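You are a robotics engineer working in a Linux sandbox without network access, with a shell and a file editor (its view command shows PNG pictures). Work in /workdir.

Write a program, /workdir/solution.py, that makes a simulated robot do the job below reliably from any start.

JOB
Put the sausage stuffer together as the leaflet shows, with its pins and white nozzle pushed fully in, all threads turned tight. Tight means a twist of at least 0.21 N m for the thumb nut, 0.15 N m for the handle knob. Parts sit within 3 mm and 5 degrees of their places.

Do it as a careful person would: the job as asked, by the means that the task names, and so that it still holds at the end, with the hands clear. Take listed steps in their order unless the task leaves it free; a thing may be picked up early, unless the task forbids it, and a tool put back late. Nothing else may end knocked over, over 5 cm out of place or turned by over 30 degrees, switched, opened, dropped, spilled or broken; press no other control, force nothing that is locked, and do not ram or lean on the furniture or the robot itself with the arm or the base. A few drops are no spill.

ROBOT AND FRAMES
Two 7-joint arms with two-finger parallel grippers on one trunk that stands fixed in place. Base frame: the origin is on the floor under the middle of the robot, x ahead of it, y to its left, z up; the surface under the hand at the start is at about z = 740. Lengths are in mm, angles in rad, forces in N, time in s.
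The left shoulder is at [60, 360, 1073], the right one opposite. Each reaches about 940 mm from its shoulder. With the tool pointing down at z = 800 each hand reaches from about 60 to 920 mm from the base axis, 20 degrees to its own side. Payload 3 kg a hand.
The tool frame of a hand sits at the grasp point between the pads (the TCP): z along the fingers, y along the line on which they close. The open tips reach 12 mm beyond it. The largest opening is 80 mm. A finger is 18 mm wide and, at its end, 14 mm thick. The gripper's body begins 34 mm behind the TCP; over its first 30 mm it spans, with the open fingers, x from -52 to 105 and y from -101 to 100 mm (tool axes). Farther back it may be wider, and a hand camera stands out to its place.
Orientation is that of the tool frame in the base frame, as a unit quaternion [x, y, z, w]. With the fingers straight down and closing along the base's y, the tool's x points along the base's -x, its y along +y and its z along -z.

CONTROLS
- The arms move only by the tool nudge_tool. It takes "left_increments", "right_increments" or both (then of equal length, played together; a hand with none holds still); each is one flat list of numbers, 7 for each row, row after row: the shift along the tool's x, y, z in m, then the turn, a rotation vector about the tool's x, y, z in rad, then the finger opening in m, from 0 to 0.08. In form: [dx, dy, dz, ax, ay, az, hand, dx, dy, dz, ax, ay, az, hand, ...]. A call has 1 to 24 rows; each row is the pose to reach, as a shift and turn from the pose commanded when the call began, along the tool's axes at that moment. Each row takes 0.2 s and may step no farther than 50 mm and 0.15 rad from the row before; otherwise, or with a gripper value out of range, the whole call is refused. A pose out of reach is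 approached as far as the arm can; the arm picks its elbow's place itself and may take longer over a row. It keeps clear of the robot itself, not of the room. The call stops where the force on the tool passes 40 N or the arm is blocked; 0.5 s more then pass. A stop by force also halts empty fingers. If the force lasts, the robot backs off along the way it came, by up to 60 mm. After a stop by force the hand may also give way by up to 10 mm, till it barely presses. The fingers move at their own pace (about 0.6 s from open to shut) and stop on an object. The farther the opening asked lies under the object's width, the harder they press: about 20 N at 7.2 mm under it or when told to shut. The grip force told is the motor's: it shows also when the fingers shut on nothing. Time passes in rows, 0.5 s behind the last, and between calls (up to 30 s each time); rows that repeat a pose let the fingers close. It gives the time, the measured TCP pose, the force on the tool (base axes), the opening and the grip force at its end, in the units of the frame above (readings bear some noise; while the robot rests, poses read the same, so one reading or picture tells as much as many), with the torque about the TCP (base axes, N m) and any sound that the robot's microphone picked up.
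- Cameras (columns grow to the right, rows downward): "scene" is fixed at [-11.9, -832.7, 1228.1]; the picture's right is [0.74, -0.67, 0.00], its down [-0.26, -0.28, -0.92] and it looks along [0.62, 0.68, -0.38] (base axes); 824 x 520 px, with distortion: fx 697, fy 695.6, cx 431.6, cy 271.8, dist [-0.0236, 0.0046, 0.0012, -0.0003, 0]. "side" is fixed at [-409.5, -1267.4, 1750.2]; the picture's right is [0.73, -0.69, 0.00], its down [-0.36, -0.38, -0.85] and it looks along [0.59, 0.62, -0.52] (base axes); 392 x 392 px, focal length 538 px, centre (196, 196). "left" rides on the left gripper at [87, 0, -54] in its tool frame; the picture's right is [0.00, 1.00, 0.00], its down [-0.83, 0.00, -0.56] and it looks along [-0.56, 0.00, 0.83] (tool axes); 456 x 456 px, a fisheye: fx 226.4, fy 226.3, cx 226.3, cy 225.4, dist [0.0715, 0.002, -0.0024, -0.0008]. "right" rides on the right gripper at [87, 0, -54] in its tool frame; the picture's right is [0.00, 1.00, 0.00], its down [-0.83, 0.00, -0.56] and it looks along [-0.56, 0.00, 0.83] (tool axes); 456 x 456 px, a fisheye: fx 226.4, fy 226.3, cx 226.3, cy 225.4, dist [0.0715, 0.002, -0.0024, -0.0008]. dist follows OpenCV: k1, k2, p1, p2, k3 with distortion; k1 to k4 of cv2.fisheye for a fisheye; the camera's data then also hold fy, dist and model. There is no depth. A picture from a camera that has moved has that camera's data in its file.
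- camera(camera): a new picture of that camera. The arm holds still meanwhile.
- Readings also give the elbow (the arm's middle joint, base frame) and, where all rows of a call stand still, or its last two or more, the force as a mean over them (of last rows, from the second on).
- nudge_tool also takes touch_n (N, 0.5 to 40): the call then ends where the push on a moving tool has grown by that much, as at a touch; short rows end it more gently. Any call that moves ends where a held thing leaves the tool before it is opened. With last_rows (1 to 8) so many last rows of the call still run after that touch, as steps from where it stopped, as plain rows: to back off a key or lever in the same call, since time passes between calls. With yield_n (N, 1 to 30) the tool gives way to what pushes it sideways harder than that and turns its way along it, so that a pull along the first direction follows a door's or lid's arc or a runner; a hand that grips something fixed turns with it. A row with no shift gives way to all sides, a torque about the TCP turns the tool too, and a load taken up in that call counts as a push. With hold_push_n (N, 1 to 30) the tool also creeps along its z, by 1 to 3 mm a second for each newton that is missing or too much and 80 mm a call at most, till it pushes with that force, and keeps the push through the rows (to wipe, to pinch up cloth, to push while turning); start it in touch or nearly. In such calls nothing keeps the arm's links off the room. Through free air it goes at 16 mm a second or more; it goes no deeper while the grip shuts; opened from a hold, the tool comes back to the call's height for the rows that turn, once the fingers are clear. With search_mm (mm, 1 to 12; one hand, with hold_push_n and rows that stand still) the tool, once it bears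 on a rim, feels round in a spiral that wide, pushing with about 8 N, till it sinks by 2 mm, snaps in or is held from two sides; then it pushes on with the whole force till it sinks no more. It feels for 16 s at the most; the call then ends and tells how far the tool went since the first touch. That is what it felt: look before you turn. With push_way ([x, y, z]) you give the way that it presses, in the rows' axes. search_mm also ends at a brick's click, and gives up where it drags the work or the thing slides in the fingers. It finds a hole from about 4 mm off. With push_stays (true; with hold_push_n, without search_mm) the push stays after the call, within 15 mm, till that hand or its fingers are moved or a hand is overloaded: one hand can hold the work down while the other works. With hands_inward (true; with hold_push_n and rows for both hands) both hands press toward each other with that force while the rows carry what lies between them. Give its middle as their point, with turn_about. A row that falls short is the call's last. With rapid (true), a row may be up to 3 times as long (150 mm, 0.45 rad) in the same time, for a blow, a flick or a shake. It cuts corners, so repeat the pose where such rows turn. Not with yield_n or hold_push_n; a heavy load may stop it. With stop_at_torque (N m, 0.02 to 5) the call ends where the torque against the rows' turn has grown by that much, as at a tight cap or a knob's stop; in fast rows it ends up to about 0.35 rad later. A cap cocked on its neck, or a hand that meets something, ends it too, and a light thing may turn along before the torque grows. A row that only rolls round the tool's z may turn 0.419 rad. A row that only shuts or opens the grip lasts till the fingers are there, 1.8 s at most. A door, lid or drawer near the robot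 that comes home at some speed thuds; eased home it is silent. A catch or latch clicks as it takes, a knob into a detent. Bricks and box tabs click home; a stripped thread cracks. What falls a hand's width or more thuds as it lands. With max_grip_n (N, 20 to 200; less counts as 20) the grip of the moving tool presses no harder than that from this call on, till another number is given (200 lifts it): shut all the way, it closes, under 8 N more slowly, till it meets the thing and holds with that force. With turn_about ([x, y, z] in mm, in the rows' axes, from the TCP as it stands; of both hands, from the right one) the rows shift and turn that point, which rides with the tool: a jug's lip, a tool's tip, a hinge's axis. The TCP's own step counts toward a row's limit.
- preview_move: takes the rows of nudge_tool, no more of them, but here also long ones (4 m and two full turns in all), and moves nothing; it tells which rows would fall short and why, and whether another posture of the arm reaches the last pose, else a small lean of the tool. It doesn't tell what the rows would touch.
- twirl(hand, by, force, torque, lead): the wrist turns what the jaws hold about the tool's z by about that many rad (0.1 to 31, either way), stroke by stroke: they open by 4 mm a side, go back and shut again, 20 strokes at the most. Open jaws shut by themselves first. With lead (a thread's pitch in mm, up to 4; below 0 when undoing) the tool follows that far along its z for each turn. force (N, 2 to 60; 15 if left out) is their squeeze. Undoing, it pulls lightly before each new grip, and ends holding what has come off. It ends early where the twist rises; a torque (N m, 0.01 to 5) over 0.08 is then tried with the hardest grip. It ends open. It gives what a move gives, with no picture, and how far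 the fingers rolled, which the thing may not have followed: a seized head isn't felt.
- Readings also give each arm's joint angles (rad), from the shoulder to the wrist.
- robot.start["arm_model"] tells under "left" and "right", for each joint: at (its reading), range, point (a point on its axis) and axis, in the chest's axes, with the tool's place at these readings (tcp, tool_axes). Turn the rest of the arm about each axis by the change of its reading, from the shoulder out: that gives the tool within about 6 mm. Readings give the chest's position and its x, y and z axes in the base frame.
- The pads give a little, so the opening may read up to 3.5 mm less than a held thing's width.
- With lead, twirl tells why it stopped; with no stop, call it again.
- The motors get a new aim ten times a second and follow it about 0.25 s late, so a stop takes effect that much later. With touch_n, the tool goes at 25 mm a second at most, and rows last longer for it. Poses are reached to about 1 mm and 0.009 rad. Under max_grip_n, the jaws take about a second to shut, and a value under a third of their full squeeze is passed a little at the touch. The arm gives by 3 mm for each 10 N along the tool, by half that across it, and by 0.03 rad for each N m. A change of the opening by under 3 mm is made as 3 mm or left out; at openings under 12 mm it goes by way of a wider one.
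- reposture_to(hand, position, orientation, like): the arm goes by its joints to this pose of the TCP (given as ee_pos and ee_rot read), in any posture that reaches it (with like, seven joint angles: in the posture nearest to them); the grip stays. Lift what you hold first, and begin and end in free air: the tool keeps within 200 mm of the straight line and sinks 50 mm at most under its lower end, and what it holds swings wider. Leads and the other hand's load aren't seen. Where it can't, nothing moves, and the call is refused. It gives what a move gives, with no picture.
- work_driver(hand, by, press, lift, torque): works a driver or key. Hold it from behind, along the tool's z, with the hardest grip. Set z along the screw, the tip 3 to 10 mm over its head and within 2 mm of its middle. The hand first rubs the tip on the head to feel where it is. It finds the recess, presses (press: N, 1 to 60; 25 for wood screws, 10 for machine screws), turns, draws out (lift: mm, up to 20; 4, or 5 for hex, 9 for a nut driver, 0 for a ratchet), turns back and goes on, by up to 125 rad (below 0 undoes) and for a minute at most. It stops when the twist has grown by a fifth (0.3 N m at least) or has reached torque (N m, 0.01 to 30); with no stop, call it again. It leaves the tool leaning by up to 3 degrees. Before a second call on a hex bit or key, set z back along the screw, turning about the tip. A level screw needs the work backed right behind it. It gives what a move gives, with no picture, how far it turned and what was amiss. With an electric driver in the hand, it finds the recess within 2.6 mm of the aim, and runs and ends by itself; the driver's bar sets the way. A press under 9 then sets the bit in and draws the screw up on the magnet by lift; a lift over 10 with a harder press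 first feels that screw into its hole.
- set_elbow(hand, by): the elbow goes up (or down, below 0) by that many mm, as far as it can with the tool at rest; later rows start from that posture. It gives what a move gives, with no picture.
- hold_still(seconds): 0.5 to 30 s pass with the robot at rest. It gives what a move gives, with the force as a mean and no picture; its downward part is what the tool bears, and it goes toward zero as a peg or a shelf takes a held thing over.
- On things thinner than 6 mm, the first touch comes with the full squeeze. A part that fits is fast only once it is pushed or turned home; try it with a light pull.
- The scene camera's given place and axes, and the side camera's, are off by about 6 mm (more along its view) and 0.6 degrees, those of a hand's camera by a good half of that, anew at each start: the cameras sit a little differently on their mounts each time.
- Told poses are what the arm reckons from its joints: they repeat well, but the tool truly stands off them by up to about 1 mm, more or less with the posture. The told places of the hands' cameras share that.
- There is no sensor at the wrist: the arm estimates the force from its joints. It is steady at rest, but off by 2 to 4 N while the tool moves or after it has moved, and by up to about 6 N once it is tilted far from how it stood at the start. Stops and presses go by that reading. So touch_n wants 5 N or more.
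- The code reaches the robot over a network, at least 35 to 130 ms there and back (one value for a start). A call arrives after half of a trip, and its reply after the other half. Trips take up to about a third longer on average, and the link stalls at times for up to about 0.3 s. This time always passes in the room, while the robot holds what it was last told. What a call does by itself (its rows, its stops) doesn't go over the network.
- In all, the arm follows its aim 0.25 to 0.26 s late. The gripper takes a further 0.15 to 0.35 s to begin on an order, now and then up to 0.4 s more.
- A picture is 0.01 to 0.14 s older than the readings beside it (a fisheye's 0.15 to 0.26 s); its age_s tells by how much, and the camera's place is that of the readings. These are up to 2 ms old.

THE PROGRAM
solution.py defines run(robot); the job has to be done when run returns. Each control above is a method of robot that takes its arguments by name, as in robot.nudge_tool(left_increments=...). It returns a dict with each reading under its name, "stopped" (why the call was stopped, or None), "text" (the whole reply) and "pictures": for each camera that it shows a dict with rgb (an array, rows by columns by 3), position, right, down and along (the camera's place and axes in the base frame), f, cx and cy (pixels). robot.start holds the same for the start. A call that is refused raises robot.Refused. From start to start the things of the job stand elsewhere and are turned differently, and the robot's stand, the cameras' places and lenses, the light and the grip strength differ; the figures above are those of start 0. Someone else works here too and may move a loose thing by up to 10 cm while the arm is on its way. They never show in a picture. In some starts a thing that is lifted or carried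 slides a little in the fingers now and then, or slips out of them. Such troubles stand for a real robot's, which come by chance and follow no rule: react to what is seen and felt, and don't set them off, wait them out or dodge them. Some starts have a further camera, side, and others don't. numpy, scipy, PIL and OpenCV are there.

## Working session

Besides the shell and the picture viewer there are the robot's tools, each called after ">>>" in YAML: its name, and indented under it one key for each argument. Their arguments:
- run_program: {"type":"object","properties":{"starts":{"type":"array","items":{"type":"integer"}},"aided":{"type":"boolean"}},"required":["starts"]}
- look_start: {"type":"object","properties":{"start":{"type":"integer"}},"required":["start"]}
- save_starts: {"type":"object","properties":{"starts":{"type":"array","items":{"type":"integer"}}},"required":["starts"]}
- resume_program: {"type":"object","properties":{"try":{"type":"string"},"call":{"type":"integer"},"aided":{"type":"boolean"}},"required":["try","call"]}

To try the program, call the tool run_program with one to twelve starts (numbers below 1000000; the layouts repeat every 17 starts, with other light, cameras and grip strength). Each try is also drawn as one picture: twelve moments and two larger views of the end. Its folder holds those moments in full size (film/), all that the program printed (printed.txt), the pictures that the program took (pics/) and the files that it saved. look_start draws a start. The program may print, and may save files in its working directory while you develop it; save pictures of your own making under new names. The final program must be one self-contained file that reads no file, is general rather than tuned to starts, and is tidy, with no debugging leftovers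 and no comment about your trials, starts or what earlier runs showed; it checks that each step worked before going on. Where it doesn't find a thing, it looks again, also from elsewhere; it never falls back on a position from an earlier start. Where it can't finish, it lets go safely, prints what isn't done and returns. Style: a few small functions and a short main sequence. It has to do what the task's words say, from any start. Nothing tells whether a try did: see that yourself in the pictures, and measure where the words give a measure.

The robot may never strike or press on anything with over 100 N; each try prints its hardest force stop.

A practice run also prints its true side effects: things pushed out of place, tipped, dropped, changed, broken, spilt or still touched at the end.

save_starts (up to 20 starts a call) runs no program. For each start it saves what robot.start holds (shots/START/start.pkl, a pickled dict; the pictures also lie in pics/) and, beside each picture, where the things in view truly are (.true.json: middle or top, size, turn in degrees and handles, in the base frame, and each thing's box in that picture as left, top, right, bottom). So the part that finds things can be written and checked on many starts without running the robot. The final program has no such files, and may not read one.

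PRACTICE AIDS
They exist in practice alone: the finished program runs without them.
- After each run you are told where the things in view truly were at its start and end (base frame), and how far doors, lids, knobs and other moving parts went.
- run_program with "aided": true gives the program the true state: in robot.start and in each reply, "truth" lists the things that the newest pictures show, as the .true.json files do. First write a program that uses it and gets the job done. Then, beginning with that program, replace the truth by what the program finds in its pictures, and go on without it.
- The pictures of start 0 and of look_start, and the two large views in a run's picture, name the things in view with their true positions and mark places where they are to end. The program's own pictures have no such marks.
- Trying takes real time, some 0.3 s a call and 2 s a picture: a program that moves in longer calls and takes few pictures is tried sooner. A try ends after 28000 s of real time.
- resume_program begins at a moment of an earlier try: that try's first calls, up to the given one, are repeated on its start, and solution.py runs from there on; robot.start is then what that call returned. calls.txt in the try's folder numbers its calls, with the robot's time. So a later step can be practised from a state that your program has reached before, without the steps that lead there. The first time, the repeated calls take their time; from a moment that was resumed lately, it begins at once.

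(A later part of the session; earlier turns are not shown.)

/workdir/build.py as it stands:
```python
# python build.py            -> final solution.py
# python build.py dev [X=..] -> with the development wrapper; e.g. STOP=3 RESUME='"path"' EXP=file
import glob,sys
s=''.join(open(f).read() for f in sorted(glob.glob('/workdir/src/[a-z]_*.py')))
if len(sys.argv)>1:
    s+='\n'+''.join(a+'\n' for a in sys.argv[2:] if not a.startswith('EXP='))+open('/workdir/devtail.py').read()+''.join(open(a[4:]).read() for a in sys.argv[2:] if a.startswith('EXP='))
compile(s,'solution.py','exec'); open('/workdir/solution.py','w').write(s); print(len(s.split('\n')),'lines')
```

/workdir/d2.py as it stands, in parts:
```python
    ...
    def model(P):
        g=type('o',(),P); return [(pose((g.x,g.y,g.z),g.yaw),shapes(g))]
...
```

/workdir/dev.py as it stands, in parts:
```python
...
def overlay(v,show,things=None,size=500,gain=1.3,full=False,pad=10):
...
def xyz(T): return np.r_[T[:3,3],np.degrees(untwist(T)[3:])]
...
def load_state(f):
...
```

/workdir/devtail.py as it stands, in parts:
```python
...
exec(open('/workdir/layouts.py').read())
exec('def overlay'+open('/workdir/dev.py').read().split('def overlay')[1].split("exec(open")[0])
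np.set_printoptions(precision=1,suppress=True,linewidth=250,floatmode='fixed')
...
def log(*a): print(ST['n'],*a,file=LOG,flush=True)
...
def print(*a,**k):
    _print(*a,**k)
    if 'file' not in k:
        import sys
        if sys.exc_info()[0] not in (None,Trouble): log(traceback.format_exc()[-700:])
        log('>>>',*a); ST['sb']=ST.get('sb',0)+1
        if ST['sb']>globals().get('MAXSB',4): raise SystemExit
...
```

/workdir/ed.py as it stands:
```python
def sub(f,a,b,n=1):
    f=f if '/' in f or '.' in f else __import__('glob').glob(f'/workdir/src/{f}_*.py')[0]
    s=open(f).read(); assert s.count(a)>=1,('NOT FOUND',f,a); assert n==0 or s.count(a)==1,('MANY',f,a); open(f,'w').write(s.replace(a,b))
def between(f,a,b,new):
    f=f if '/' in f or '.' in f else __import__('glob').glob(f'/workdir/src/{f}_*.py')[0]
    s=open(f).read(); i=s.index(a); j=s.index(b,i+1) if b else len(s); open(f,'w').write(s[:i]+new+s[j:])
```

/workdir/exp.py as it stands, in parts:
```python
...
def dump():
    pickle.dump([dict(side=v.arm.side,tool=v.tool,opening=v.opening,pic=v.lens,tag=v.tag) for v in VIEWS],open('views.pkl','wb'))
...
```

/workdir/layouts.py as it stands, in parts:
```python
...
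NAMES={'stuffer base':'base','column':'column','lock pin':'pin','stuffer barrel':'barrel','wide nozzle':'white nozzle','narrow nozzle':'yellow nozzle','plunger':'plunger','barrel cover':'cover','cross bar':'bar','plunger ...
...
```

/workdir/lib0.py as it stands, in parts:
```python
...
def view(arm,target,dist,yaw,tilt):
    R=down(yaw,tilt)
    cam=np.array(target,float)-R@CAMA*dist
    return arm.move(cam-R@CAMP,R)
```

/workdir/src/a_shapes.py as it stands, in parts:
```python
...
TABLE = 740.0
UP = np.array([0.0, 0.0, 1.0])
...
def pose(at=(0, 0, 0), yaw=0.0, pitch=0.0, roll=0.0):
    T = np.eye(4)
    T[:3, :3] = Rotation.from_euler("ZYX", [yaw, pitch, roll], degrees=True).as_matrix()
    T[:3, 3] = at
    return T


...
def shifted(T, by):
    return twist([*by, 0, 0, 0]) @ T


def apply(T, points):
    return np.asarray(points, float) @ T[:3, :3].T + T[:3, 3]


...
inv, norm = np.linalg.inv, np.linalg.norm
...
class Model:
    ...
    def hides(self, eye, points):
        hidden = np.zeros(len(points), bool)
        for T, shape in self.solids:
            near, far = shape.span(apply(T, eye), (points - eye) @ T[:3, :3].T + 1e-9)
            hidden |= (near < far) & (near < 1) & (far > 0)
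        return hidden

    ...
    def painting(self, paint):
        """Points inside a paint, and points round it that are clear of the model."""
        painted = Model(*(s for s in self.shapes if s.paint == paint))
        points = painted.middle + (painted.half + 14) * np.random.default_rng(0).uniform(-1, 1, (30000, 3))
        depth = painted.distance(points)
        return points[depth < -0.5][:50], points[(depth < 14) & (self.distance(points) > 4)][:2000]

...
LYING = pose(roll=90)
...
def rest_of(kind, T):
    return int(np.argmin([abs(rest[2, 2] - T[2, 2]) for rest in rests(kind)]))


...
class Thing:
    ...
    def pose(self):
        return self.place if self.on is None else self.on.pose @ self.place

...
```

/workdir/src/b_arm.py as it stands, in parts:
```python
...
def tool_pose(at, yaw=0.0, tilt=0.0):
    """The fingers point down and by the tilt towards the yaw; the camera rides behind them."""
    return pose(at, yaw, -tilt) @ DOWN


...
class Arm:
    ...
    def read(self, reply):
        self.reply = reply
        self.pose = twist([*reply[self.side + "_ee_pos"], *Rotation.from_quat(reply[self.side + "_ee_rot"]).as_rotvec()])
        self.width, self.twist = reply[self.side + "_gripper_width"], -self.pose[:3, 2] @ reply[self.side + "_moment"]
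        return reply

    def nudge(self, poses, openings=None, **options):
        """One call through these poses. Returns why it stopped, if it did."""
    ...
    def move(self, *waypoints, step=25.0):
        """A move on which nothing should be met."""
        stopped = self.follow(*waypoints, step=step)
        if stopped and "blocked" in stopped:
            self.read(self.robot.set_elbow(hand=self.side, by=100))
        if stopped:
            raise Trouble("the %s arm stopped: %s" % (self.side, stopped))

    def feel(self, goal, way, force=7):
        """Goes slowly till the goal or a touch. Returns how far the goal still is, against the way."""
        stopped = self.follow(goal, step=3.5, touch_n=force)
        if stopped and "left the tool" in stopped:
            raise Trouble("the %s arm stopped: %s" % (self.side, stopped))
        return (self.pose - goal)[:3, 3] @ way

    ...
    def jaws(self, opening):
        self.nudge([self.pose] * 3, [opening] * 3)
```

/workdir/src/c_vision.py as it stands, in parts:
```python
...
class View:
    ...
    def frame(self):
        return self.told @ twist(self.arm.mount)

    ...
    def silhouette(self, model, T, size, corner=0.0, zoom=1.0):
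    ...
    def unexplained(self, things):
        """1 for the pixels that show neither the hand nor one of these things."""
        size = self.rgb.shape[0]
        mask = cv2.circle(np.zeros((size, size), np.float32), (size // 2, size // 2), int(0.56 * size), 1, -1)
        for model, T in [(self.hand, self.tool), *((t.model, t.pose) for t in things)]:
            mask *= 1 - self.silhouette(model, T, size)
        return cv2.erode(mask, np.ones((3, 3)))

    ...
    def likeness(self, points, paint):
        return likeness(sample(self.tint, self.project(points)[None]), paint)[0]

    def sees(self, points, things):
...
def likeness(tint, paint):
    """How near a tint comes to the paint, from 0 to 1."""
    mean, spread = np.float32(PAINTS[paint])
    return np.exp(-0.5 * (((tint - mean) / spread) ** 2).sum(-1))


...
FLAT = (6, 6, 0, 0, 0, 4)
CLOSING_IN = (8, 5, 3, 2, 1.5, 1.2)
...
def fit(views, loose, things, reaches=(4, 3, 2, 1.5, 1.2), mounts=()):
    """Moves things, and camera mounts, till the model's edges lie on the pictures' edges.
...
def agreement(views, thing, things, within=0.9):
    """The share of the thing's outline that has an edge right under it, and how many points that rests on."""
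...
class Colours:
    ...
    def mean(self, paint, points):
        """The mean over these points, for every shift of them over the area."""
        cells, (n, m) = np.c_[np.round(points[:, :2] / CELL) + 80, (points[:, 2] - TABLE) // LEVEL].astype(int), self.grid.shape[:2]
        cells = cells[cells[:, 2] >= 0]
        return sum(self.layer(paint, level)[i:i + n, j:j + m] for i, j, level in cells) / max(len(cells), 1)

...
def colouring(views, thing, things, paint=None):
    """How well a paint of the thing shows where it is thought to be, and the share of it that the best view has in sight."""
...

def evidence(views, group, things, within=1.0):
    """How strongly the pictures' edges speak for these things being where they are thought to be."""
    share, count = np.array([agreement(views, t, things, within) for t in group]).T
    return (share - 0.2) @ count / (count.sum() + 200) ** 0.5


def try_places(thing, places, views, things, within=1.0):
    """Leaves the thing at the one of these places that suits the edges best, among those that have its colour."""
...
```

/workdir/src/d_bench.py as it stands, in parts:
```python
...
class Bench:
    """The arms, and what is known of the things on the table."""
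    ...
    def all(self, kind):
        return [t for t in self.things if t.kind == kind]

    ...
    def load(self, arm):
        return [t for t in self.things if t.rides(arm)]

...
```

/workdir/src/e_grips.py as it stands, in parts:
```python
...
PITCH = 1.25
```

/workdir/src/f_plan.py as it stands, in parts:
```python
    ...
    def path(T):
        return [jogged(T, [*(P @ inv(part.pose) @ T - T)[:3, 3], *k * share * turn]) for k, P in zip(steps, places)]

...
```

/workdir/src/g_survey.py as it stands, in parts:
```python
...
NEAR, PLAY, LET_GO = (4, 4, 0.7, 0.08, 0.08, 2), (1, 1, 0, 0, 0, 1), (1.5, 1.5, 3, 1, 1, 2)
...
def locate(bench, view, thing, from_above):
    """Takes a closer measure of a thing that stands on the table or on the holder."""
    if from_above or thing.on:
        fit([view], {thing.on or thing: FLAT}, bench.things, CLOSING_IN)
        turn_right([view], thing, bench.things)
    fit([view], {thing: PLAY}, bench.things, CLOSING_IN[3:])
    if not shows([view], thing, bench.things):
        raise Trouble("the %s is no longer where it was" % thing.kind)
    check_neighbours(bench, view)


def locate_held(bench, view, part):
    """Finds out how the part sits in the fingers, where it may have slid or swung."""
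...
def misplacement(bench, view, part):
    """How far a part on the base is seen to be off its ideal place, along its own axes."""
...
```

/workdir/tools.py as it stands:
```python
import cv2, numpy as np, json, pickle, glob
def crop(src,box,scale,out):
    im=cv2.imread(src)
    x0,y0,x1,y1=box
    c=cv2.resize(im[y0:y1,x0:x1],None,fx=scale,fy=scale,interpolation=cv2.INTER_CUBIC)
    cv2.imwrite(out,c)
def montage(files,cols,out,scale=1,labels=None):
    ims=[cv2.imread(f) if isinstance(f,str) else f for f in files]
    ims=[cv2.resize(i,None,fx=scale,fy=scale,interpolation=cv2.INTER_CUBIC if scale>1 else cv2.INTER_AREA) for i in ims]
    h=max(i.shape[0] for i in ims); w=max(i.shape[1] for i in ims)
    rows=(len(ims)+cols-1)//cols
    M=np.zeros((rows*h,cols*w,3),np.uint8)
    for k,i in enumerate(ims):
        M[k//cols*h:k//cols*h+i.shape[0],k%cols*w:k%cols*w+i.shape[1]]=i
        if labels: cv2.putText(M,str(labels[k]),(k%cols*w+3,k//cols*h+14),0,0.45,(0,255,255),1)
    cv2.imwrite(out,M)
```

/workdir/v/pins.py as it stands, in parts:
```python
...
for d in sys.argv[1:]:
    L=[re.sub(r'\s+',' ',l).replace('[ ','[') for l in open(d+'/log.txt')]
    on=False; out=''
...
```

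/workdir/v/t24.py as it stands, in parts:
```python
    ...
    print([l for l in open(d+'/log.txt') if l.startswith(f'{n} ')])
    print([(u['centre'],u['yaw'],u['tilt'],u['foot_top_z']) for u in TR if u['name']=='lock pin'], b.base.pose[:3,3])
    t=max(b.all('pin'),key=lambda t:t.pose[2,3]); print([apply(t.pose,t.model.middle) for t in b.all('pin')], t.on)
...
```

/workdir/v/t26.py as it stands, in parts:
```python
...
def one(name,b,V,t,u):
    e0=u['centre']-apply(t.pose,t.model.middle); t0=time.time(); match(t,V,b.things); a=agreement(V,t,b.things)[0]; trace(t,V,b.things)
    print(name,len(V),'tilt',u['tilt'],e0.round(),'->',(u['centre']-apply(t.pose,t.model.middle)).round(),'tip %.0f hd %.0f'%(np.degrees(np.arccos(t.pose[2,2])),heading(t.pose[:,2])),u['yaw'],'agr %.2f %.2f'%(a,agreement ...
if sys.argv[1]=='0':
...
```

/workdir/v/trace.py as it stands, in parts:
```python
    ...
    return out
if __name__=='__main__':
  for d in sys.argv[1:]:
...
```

```bash
cd /workdir; export OMP_NUM_THREADS=1; cat > v/t30.py <<'EOF'
exec(open('/workdir/dev.py').read())
import re,sys
def cases(pat='0[67][07]'):
    for f in sorted(glob.glob(f'/workdir/runs/{pat}_start*/o*_locpin.jpg')):
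        d=os.path.dirname(f); n=int(os.path.basename(f)[1:5]); b=load_state(f'{d}/l{n}.pkl')
        P=[t for t in b.all('pin') if t.on is None]; t=min(P,key=lambda t:norm(t.pose[:2,3]-b.view.tool[:2,3]))
        U=[u for u in b.truth if u['name']=='lock pin']
        if not U: continue
        u=min(U,key=lambda u:norm(u['centre']-t.pose[:3,3]))
        if norm(u['centre']-t.pose[:3,3])>15 or abs(u['centre'][2]-748)>1.5: continue
        yield d[-7:],n,b,t,pose(u['centre'],u['yaw'])@LYING
def err(t,T): return (inv(T)@t.pose)[[0,2],3]
if __name__=='__main__':
    ims=[]
    for d,n,b,t,T in cases():
        e0=err(t,T); v=b.view; high=v.tool[2,3]>860
        locate(b,v,t,high) if 0 else (fit([v],{t:FLAT},b.things,CLOSING_IN) if high else None,fit([v],{t:PLAY},b.things,CLOSING_IN[3:]))
        e=err(t,T); print(d,n,'high' if high else 'low ',e0.round(1),e.round(1),'agr %.2f'%agreement([v],t,b.things)[0])
        if abs(e[1])>2.7 and len(ims)<12:
            a=overlay(v,[t],b.things,size=260,pad=14); c=np.zeros((260,210,3),np.uint8); c[:a.shape[0],:min(210,a.shape[1])]=a[:260,:210]; cv2.putText(c,'%s %d %.1f'%(d[-2:],n,e[1]),(2,12),0,.45,(0,255,255)); ims.append(c)
    while len(ims)%6: ims.append(ims[0]*0)
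    cv2.imwrite('v/a.jpg',np.vstack([np.hstack(ims[i:i+6]) for i in range(0,len(ims),6)]))
EOF
python v/t30.py > /tmp/o.txt; wc -l /tmp/o.txt; python - <<'EOF'
import re,numpy as np
for k in('high','low'):
    R=np.array([[float(x) for x in re.findall(r'-?\d+\.\d*',l.split(k)[1])] for l in open('/tmp/o.txt') if k in l])
    print(k,len(R),'before mean',R[:,:2].mean(0).round(2),'sd',R[:,:2].std(0).round(2),'after mean',R[:,2:4].mean(0).round(2),'sd',R[:,2:4].std(0).round(2),'min/max along',R[:,3].min(),R[:,3].max(), R[:,1].min(), R[:,1].max())
EOF
```

```text
2 /tmp/o.txt
high 1 before mean [-0.3 -1.3] sd [0. 0.] after mean [-0.6 -0.7] sd [0. 0.] min/max along -0.7 -0.7 -1.3 -1.3
low 1 before mean [-1.2 -0.7] sd [0. 0.] after mean [-1.5 -1.3] sd [0. 0.] min/max along -1.3 -1.3 -0.7 -0.7Traceback (most recent call last):
  File "/workdir/v/t30.py", line 17, in <module>
    locate(b,v,t,high) if 0 else (fit([v],{t:FLAT},b.things,CLOSING_IN) if high else None,fit([v],{t:PLAY},b.things,CLOSING_IN[3:]))
                                  ~~~^^^^^^^^^^^^^^^^^^^^^^^^^^^^^^^^^^
  File "/workdir/src/c_vision.py", line 176, in fit
    points, tangents = visible_outline(view, thing, things)
                       ~~~~~~~~~~~~~~~^^^^^^^^^^^^^^^^^^^^^
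  File "/workdir/src/c_vision.py", line 138, in visible_outline
    keep = view.sees(placed, things) & (placed[:, 2] > TABLE + 2.5)
           ~~~~~~~~~^^^^^^^^^^^^^^^^
  File "/workdir/src/c_vision.py", line 76, in sees
    middle = apply(T, model.middle) - eye
                      ^^^^^^^^^^^^
AttributeError: 'NoneType' object has no attribute 'middle'
```

View /workdir/v/a.jpg

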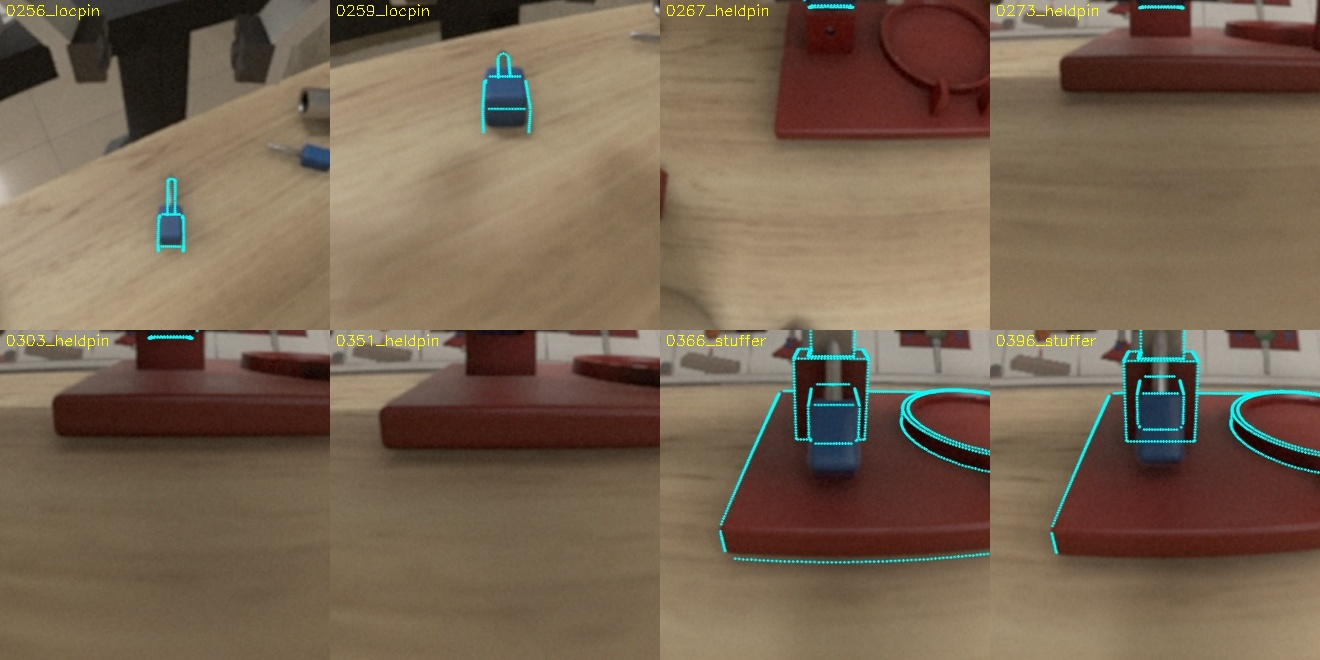

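```bash
cd /workdir; export OMP_NUM_THREADS=1; sed -i "s/def cases(pat='0\[67\]\[07\]'):/def cases():/; s#for f in sorted(glob.glob(f'/workdir/runs/{pat}_start\*/o\*_locpin.jpg')):#for f in sorted(f for pat in('067','070') for f in glob.glob(f'/workdir/runs/{pat}_start*/o*_locpin.jpg')):#" v/t30.py; python v/t30.py > /tmp/o.txt; cat > v/st.py <<'EOF'
import re,numpy as np
for k in('high','low'):
    R=np.array([[float(x) for x in re.findall(r'-?\d+\.\d*',l.split(k)[1])] for l in open('/tmp/o.txt') if k in l])
    print(k,len(R),'before mean',R[:,:2].mean(0).round(2),'sd',R[:,:2].std(0).round(2),'after mean',R[:,2:4].mean(0).round(2),'sd',R[:,2:4].std(0).round(2),'along after',np.sort(R[:,3])[[0,1,2,-5,-4,-3,-2,-1]],'before',R[:,1].min(), R[:,1].max())
EOF
python v/st.py
```

```text
high 102 before mean [-0.01 -0.98] sd [1.11 1.29] after mean [ 0.  -0.8] sd [1.25 1.48] along after [-4.8 -4.2 -3.7  1.4  1.7  1.9  3.4  3.7] before -5.2 2.0
low 96 before mean [-0.03 -0.8 ] sd [1.23 1.49] after mean [-0.12 -0.9 ] sd [1.15 1.48] along after [-4.8 -3.9 -3.9  1.3  1.3  1.5  3.4  3.6] before -4.8 3.7
```

View /workdir/v/a.jpg

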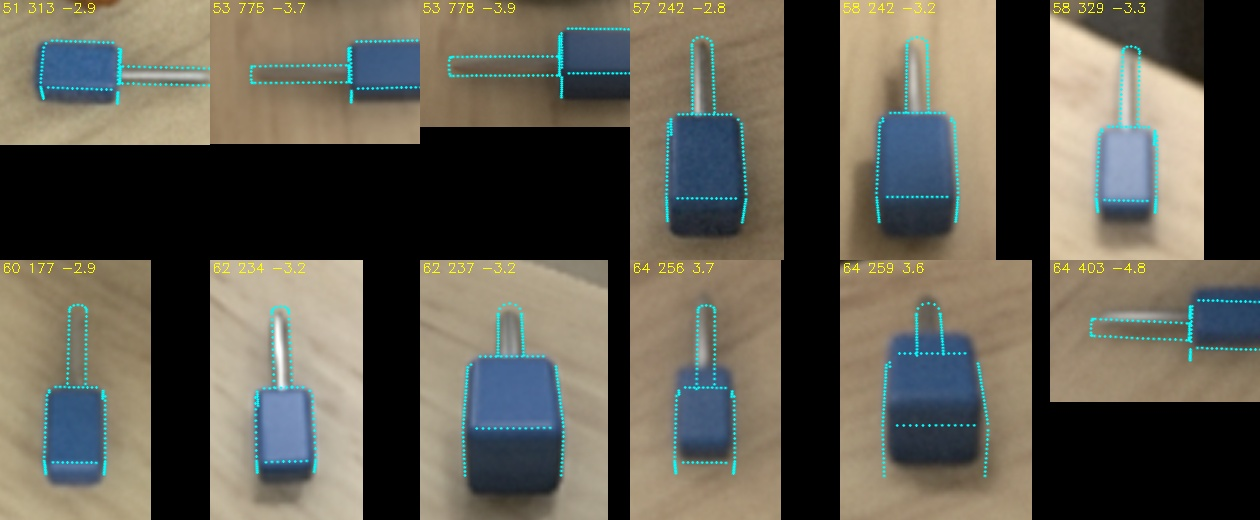

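```bash
cd /workdir; export OMP_NUM_THREADS=1; cat > v/t31.py <<'EOF'
exec(open('/workdir/dev.py').read())
import re,sys,collections
def cases():
    for f in sorted(f for pat in('067','070') for f in glob.glob(f'/workdir/runs/{pat}_start*/o*_loc*.jpg')):
        d=os.path.dirname(f); n=int(os.path.basename(f)[1:5]); kind=f.split('_loc')[1][:-4].replace('_',' ')
        if kind not in('pin','nut','knob','handle','cover','bar','plunger'): continue
        b=load_state(f'{d}/l{n}.pkl')
        P=[t for t in b.all(kind) if t.on is None]
        if not P: continue
        t=min(P,key=lambda t:norm(t.pose[:2,3]-b.view.tool[:2,3]))
        U=[u for u in b.truth if NAMES.get(u['name'])==kind]
        if not U: continue
        mid=lambda:apply(t.pose,t.model.middle)
        u=min(U,key=lambda u:norm(u['centre']-mid()))
        if norm(u['centre']-mid())>15 or rest_of(kind,t.pose) or u['tilt']>3: continue
        prev=[l for l in open(d+'/log.txt') if ' locate ' in l or ' PLAN ' in l]
        i=next(i for i,l in enumerate(prev) if l.startswith(f'{n} ') and ' locate ' in l)
        if ' PLAN ' in prev[i-1]: yield d[-7:],n,b,t,np.array(u['centre'])
def old(b,v,t): fit([v],{t:FLAT},b.things,CLOSING_IN)
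def new(b,v,t):
    def fitted(place,reaches):
        t.place=place; fit([v],{t:FLAT},b.things,reaches); return t.place
    s=t.place
    try_places(t,[fitted(s,CLOSING_IN)]+[fitted(shifted(s,[x,y,0]),CLOSING_IN[2:]) for x,y in((0,0),(3,0),(-3,0),(0,3),(0,-3))],[v],b.things)
def two(b,v,t):
    def fitted(place,reaches):
        t.place=place; fit([v],{t:FLAT},b.things,reaches); return t.place
    s=t.place
    try_places(t,[fitted(s,r) for r in (CLOSING_IN,CLOSING_IN[2:])],[v],b.things)
R=collections.defaultdict(list)
for d,n,b,t,c in cases():
    s=t.place; e=[norm((apply(t.pose,t.model.middle)-c)[:2])]
    for f in(old,two,new):
        t.place=s; f(b,b.view,t); e.append(norm((apply(t.pose,t.model.middle)-c)[:2]))
    R[t.kind].append(e)
    if np.ptp(e[1:])>1: print(d,n,t.kind,np.round(e,1))
for k,e in R.items(): e=np.array(e); print(k,len(e),'rms',np.sqrt((e**2).mean(0)).round(2),'max',e.max(0).round(1))
EOF
time python v/t31.py
```

```text
start52 311 pin [1.1 1.5 2.3 2.5]
start53 314 pin [2.7 1.6 1.6 3.5]
start54 260 pin [0.7 0.7 0.7 2.3]
start58 258 pin [3.2 0.5 2.7 2.7]
start60 321 pin [0.5 0.4 0.4 2.1]
start61 196 pin [2.4 1.4 3.1 3.1]
start62 306 pin [2.1 2.3 2.3 3.3]
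start63 272 pin [1.  0.8 0.8 2.3]
start64 256 pin [1.1 4.4 3.3 4. ]
start64 403 pin [0.9 5.  2.5 4.4]
start70 346 pin [2.4 2.9 2.9 1.1]
start71 362 pin [1.4 0.2 2.1 2.1]
start74 196 pin [1.6 3.8 1.4 1.4]
nut 56 rms [1.2  1.41 1.4  1.37] max [3.1 3.  3.  3. ]
pin 99 rms [1.69 1.92 1.87 2.02] max [4.9 5.  3.8 4.4]
plunger 24 rms [1.17 1.6  1.6  1.6 ] max [2.1 2.7 2.7 2.7]
cover 24 rms [1.02 1.46 1.46 1.46] max [1.9 2.7 2.7 2.7]
bar 31 rms [1.16 1.58 1.58 1.57] max [2.  2.9 2.9 2.9]
handle 27 rms [1.01 1.55 1.56 1.59] max [1.7 2.6 2.6 2.6]
knob 25 rms [1.25 1.31 1.31 1.29] max [2.2 2.5 2.5 2.5]
real	0m59.479s
user	0m56.208s
sys	0m0.638s
```

```bash
cd /workdir; export OMP_NUM_THREADS=1; cat > v/t32.py <<'EOF'
exec(open('/workdir/v/t30.py').read().split("if __name__")[0])
ims=[]
for d,n,b,t,T in cases():
    if (d[-2:],n) in(('64',256),('64',403),('74',196)):
        v=b.view; s=t.place
        for r in((),CLOSING_IN[2:],CLOSING_IN):
            t.place=s; fit([v],{t:FLAT},b.things,r)
            a=overlay(v,[t],b.things,size=300,pad=12); c=np.zeros((300,300,3),np.uint8); c[:a.shape[0],:a.shape[1]]=a[:300,:300]
            cv2.putText(c,'%s %s a%.2f c%.2f'%(n,err(t,T).round(1),agreement([v],t,b.things)[0],colouring([v],t,b.things)[0]),(2,12),0,.45,(0,255,255)); ims.append(c)
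cv2.imwrite('v/a.jpg',np.vstack([np.hstack(ims[i:i+3]) for i in range(0,len(ims),3)]))
EOF
python v/t32.py
```

```text
(no output)
```

View /workdir/v/a.jpg

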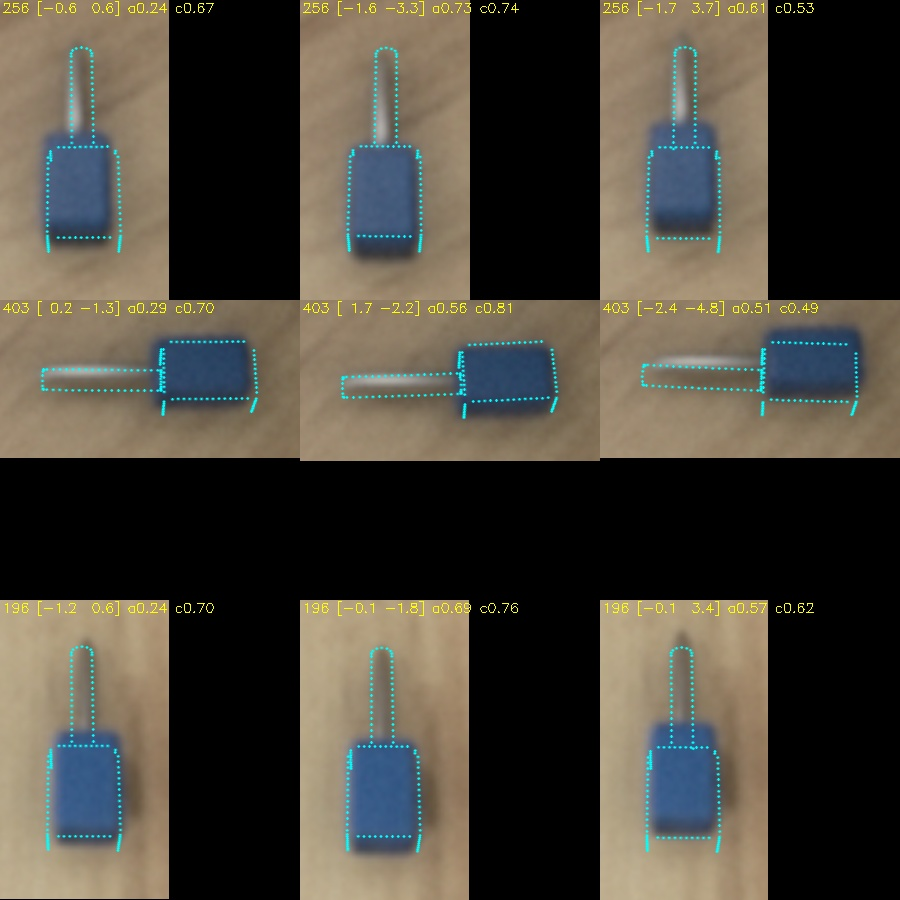

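```bash
cd /workdir; export OMP_NUM_THREADS=1; cat > v/t33.py <<'EOF'
exec(open('/workdir/dev.py').read())
import re
rows=[]
for d in sorted(d for pat in('065','067','070') for d in glob.glob(f'/workdir/runs/{pat}_start*')):
    L=open(d+'/log.txt').read().split('\n')
    for i,l in enumerate(L):
        if 'TRUE pin' in l and 'stuffer' in L[i-1]:
            n=int(l.split()[0])
            try: b=load_state(f'{d}/m{n}.pkl')
            except Exception as e: continue
            v=b.view; t=min((t for t in b.all('pin') if t.on is b.base),key=lambda t:norm(t.pose[:2,3]-v.tool[:2,3]))
            try: off=misplacement(b,v,t); ok=True
            except Trouble: ok=False; off=np.zeros(3)
            u=min((u for u in b.truth if u['name']=='lock pin'),key=lambda u:norm(u['centre']-t.pose[:3,3]))
            ins,ar=t.model.painting('blue'); ar=apply(t.pose,ar[:800]); 
            free=~t.model.hides(apply(inv(t.pose),v.frame[:3,3]),apply(inv(t.pose),v.frame[:3,3]+3*(ar-v.frame[:3,3])))&v.sees(ar,[])
            mask=v.silhouette(t.model,t.pose,456); blue=likeness(v.tint,'blue')
            ring=cv2.dilate(mask,np.ones((41,41)))*(1-cv2.dilate(mask,np.ones((5,5))))*v.unexplained([])
            rows.append((d[-11:],n,ok,abs(u['centre'][2]-780)>2 or 20<u['tilt']<70,agreement([v],t,b.things)[0],colouring([v],t,b.things)[0],v.likeness(ar[free],'blue').mean(),(blue*ring).sum()/(blue*mask).sum(),off[2],u['centre'][2],u['tilt']))
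pickle.dump(rows,open('/tmp/rows.pkl','wb'))
G=np.array([r[4:8] for r in rows if not r[3]]); print(len(G)); print(np.percentile(G,[0,1,5,50,95,99,100],axis=0))
for r in rows:
    if r[3] or r[7]>0.1 or r[4]<0.45: print(*[round(x,2) if isinstance(x,(float,np.floating)) else x for x in r])
EOF
time python v/t33.py
```

```text
311
[[0.39 0.1  0.   0.  ]
 [0.4  0.13 0.   0.  ]
 [0.56 0.19 0.   0.  ]
 [0.68 0.49 0.   0.  ]
 [0.8  0.78 0.01 0.03]
 [0.84 0.84 0.03 0.14]
 [0.85 0.84 0.07 0.62]]
067_start53 669 False False 0.4 0.17 0.0 0.03 0.0 779.0 90
067_start53 715 True False 0.39 0.43 0.0 0.0 14.68 779.0 90
067_start53 724 True False 0.39 0.4 0.0 0.01 11.66 779.0 88
067_start53 733 True False 0.43 0.34 0.0 0.01 10.38 779.0 94
067_start53 760 True False 0.39 0.29 0.0 0.01 1.08 780.0 91
067_start59 255 False True 0.44 0.0 0.0 4.22 0.0 765.0 90
067_start61 308 True True 0.49 0.0 0.0 9.78 -17.41 781.0 40
067_start61 556 True False 0.7 0.27 0.05 0.62 8.04 780.0 0
067_start61 563 True False 0.75 0.71 0.04 0.15 9.4 780.0 0
067_start61 572 True False 0.69 0.66 0.07 0.37 0.39 780.0 0
067_start61 581 True False 0.7 0.69 0.07 0.4 -0.43 780.0 0
070_start64 363 True True 0.5 0.47 0.05 0.31 10.31 782.0 42
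070_start64 366 True True 0.29 0.53 0.06 0.49 10.04 782.0 42
070_start64 376 True True 0.36 0.57 0.06 0.47 1.85 784.0 51
070_start64 386 True True 0.48 0.43 0.08 0.74 -0.34 785.0 52
070_start64 396 True True 0.49 0.47 0.08 0.73 -1.31 785.0 53
070_start72 259 True False 0.45 0.38 0.0 0.0 6.05 779.0 10
real	2m30.779s
user	2m25.957s
sys	0m0.768s
```

```bash
cd /workdir; export OMP_NUM_THREADS=1; cat > /tmp/e2.py <<'EOF'
from ed import *
sub('c','''def evidence(views, group''','''def spill(view, thing, things):
    """How much of a thing's colour shows close round its silhouette, against how much shows inside."""
    colour, inside = likeness(view.tint, thing.model.paints[0]), view.silhouette(thing.model, thing.pose, len(view.rgb))
    outside = cv2.dilate(inside, np.ones((41, 41))) * cv2.erode(view.unexplained([t for t in things if t.kind == thing.kind]), np.ones((3, 3)))
    return (colour * outside).sum() / ((colour * inside).sum() + 1)


def evidence(views, group''')
sub('g','''    if from_above or thing.on:
        fit([view], {thing.on or thing: FLAT}, bench.things, CLOSING_IN)
        turn_right''','''    standing = thing.on or thing

    def fitted(place, reaches):
        standing.place = place
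        fit([view], {standing: FLAT}, bench.things, reaches)
        return standing.place

    if from_above or thing.on:
        before = standing.place
        standing.place = fitted(before, CLOSING_IN)
        if thing.kind == "pin":
            try_places(thing, [thing.place, fitted(before, CLOSING_IN[2:])], [view], bench.things)
        turn_right''')
EOF
PYTHONPATH=. python /tmp/e2.py; cat > v/t34.py <<'EOF'
exec(open('/workdir/dev.py').read())
rows=[]
for f in sorted(f for pat in('067','070') for f in glob.glob(f'/workdir/runs/{pat}_start*/o*_heldpin.jpg')):
    d=os.path.dirname(f); n=int(os.path.basename(f)[1:5]); b=load_state(f'{d}/h{n}.pkl'); v=b.view
    t=b.load(v.arm)[0]; t.gripped=g=t.place; s0=spill(v,t,b.things)
    locate_held(b,v,t)
    u=min((u for u in b.truth if u['name']=='lock pin'),key=lambda u:norm(u['centre']-t.pose[:3,3]))
    tilt=np.degrees(np.arccos(t.pose[2,1])); e=u['centre']-t.pose[:3,3]
    rows.append((d[-11:],n,e.round(0),u['tilt'],round(tilt),t.gripped is not g and xyz(t.gripped@inv(g))[[0,2,4]].round(),agreement([v],t,b.things)[0],colouring([v],t,b.things)[0],s0,spill(v,t,b.things)))
G=np.array([r[6:] for r in rows if abs(r[2][2])<2.5 and abs(r[3]-r[4])<3]); print(len(G),len(rows)); print(np.percentile(G,[0,1,5,50,95,99,100],axis=0))
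last=None
for r in rows:
    if abs(r[2][2])>=2.5 or 3<=abs(r[3]-r[4])<80 or r[9]>0.1:
        k=(r[0],r[1]//60)
        if k!=last or r[5] is not False: print(*[round(x,2) if isinstance(x,(float,np.floating)) else x for x in r])
        last=k
EOF
time python v/t34.py
```

```text
161 270
[[0.43 0.16 0.   0.  ]
 [0.45 0.17 0.   0.  ]
 [0.48 0.22 0.   0.  ]
 [0.59 0.47 0.   0.  ]
 [0.76 0.81 0.01 0.01]
 [0.82 0.87 0.02 0.01]
 [0.87 0.88 0.02 0.01]]
067_start53 326 [-0. -1.  1.] 28 32 [-0.  1.  8.] 0.61 0.32 0.0 0.0
067_start53 345 [-4.  1. 32.] 12 13 [-3. -3. -0.] 0.17 0.0 1.01 10.31
067_start53 425 [ 9.  6. 16.] 4 0 False 0.27 0.05 0.62 0.65
067_start53 482 [ 9.  8. 22.] 9 0 False 0.21 0.0 5.95 6.84
067_start53 506 [ 9.  8. 19.] 9 1 [-1. -2.  0.] 0.26 0.0 5.8 2.25
067_start53 542 [11. -5. 34.] 9 0 False 0.23 0.0 160.56 147.76
067_start53 636 [4. 4. 0.] 90 24 [-0. -3.  0.] 0.49 0.47 0.0 0.08
067_start55 294 [-1. -2.  3.] 24 32 [-0.  0.  8.] 0.54 0.26 0.0 0.06
067_start55 300 [-1.  8. 17.] 0 0 False 0.25 0.05 1.45 1.42
067_start55 366 [-2.  7. 19.] 2 0 False 0.29 0.03 2.03 1.95
067_start55 486 [ 1. -1. -2.] 4 0 False 0.36 0.36 0.0 0.0
067_start55 567 [-1.  0. -1.] 3 0 False 0.39 0.35 0.0 0.0
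067_start59 167 [-4.  0. -1.] 28 24 False 0.35 0.77 0.0 0.0
067_start59 170 [-0.  0.  3.] 4 16 [-1. -1. 16.] 0.62 0.46 0.0 0.0
067_start59 179 [-7. -0. 19.] 16 16 [  9.   9. -16.] 0.34 0.0 0.7 87.23
067_start59 191 [-3. -0. 42.] 17 0 False 0.32 0.0 3.81 2.74
067_start59 203 [-3. -1. 45.] 17 0 [3. 3. 0.] 0.25 0.0 5.1 2.77
067_start59 239 [-4. -1. 47.] 18 0 [ 2.  2. -0.] 0.24 0.0 3.83 2.44
067_start59 251 [-32.  -2.  48.] 18 20 [ -9.  -4. -20.] 0.37 0.0 1.44 3.54
067_start60 253 [ 0. -0. -1.] 3 0 False 0.54 0.47 0.0 0.0
067_start61 208 [ 5. -3. -0.] 28 24 False 0.48 0.77 0.0 0.0
067_start61 220 [12. -7. 54.] 4 0 [ 9. 21. -0.] 0.28 0.0 259.64 0.03
067_start61 244 [11. -7. 58.] 4 0 [2. 4. 0.] 0.29 0.0 0.16 0.09
067_start61 280 [11. -6. 60.] 4 0 [1. 1. 0.] 0.24 0.0 0.13 0.11
067_start61 304 [ 37. -25.  33.] 4 24 [ -9.  -3. -24.] 0.38 0.0 0.13 7.07
067_start61 364 [ 5. -3.  7.] 15 0 False 0.49 0.51 0.24 0.18
067_start61 422 [ 3. -1.  4.] 16 0 False 0.46 0.59 0.02 0.02
067_start62 245 [4. 1. 7.] 24 44 [-0.  0. 20.] 0.69 0.7 0.0 0.01
070_start63 374 [ 1. -1. -3.] 0 0 [-1. -2.  0.] 0.67 0.51 0.0 0.0
070_start64 267 [1. 0. 7.] 24 40 [-8.  4. 16.] 0.56 0.27 0.0 0.01
070_start64 303 [-4.  0.  9.] 24 0 False 0.72 0.03 0.87 0.76
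070_start64 351 [-8.  0. -8.] 34 24 [ -6.  -4. -24.] 0.55 0.15 2.57 0.1
070_start65 349 [ 0. -5.  2.] 24 20 [-3.  3. -4.] 0.71 0.86 0.0 0.0
070_start67 171 [-2. -0. -0.] 27 24 False 0.59 0.66 0.0 0.0
070_start67 183 [-2.  0. -4.] 6 0 False 0.44 0.31 0.0 0.0
070_start67 207 [-1.  0.  6.] 6 20 [-2.  3. 20.] 0.55 0.4 0.0 0.0
070_start67 243 [-2. -1.  5.] 11 0 False 0.62 0.13 0.04 0.04
070_start74 207 [ 2.  0. -4.] 24 24 [-1. -2. -0.] 0.56 0.15 0.0 0.0
real	9m14.261s
user	8m41.755s
sys	0m1.084s
```

```bash
cd /workdir; cat > v/x_press.py <<'EOF'
def experiment(R):
    b=Bench(R); arm=b.arms[0]
    u=next(u for u in R.start['truth'] if u['name']=='handle knob')
    start=tool_pose((*u['centre'][:2],TABLE+21),u['yaw']%45)
    arm.opening=44
    arm.move(shifted(start,260*UP),shifted(start,30*UP),step=40); arm.feel(start,UP,8); arm.move(start)
    for press in (0,2,2,3):
        t0=ST['clock']
        if press: arm.nudge([start]*2+[shifted(start,-press*UP)],[0]*3)
        print('before',press,(arm.pose-start)[:3,3],arm.reply['right_force'],arm.width,ST['clock']-t0)
        r=arm.read(R.twirl(hand='right',by=np.radians(90),force=60,torque=1.0,lead=PITCH)); arm.opening=40
        print('after',(arm.pose-start)[:3,3],r['right_force'],arm.width,r['stopped'],ST['clock']-t0)
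        arm.move(start)
    for press in (2,):
        t0=ST['clock']; low=shifted(start,-press*UP)
        arm.nudge([start]*2+[low]+[low@pose(UP*PITCH*a/360,a) for a in(22.5,45,67.5,90)],[0]*7)
        print('own',(arm.pose-start)[:3,3],arm.reply['right_force'],arm.width,ST['clock']-t0)
        arm.jaws(40); print('open',(arm.pose-start)[:3,3],arm.reply['right_force'],ST['clock']-t0); arm.move(start)
EOF
python build.py dev MAXSB=99 EXP=v/x_press.py
```

```text
2158 lines
```

>>> run_program:
  starts: [2]
  aided: true

```text
start 2: the program ran to its end; ended at 59 s after 17 calls; force stops 0; side effects: none; picture: runs/071_start2/film.png
truly, at the start (base frame, mm): stuffer base middle [626.0, -168.0, 768.0], turned 125.0 degrees; column middle [715.0, 171.0, 834.0], turned -126.0 degrees; lock pin middle [436.0, -143.0, 748.0], turned 122.0 degrees; column middle [683.0, 126.0, 834.0], turned -126.0 degrees; lock pin middle [444.0, -287.0, 748.0], turned -96.0 degrees; stuffer barrel middle [468.0, -535.0, 797.0], turned 155.0 degrees; wide nozzle middle [631.0, 173.0, 770.0], turned -108.0 degrees; plunger middle [645.0, -419.0, 850.0], turned -77.0 degrees; barrel cover middle [430.0, -363.0, 754.0], turned -90.0 degrees; cross bar middle [454.0, 139.0, 746.0], turned -76.0 degrees; plunger handle middle [374.0, 102.0, 748.0], turned -99.0 degrees; narrow nozzle middle [652.0, 83.0, 827.0], turned -126.0 degrees; thumb nut middle [394.0, -16.0, 751.0], turned 4.0 degrees; thumb nut middle [376.0, -245.0, 751.0], turned 106.0 degrees; handle knob middle [631.0, -605.0, 752.0], turned 139.0 degrees; leaflet middle [892.0, -233.0, 873.0], turned -92.0 degrees
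truly, at the end (base frame, mm): stuffer base middle [626.0, -168.0, 768.0], turned 125.0 degrees; column middle [715.0, 171.0, 834.0], turned -126.0 degrees; lock pin middle [436.0, -143.0, 748.0], turned 122.0 degrees; column middle [683.0, 126.0, 834.0], turned -126.0 degrees; lock pin middle [444.0, -287.0, 748.0], turned -96.0 degrees; stuffer barrel middle [468.0, -535.0, 797.0], turned 155.0 degrees; wide nozzle middle [631.0, 173.0, 770.0], turned -108.0 degrees; plunger middle [645.0, -419.0, 850.0], turned -77.0 degrees; barrel cover middle [430.0, -363.0, 754.0], turned -90.0 degrees; cross bar middle [454.0, 139.0, 746.0], turned -76.0 degrees; plunger handle middle [374.0, 102.0, 748.0], turned -99.0 degrees; narrow nozzle middle [652.0, 83.0, 827.0], turned -126.0 degrees; thumb nut middle [394.0, -16.0, 751.0], turned 4.0 degrees; thumb nut middle [376.0, -245.0, 751.0], turned 106.0 degrees; handle knob middle [631.0, -606.0, 752.0], turned 49.0 degrees; parts holder middle [656.0, 152.0, 767.0], turned -126.0 degrees
before 0 [ 0.1 -0.1  0.4] [0.7, 0.8, 0.7] 44.0 0.0
after [0.2 0.2 0.4] [0.6, 1.1, 0.7] 42.5 None 7.6
before 2 [ 0.1 -0.2 -0.2] [-0.5, 0.1, 4.5] 27.5 1.6999999999999993
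after [-0.8  0.3  0.4] [0.4, 0.7, 1.4] 42.5 None 8.899999999999999
before 2 [-0.1 -0.3 -0.6] [0.6, 0.6, 3.0] 27.4 1.1999999999999993
after [ 0.1 -0.8 -0.4] [0.5, 1.2, -0.2] 42.4 None 8.399999999999999
before 3 [ 0.0 -0.1 -0.6] [-0.3, 0.9, 4.3] 27.5 1.1999999999999957
after [-1.1  0.0 -0.5] [-0.3, 0.3, 1.1] 42.4 None 8.399999999999999
own [ 0.2 -1.8 -1.3] [0.1, -0.7, 3.0] 27.6 2.0
open [-0.3 -0.9 -2.8] [0.0, 0.3, 1.3] 3.5
```

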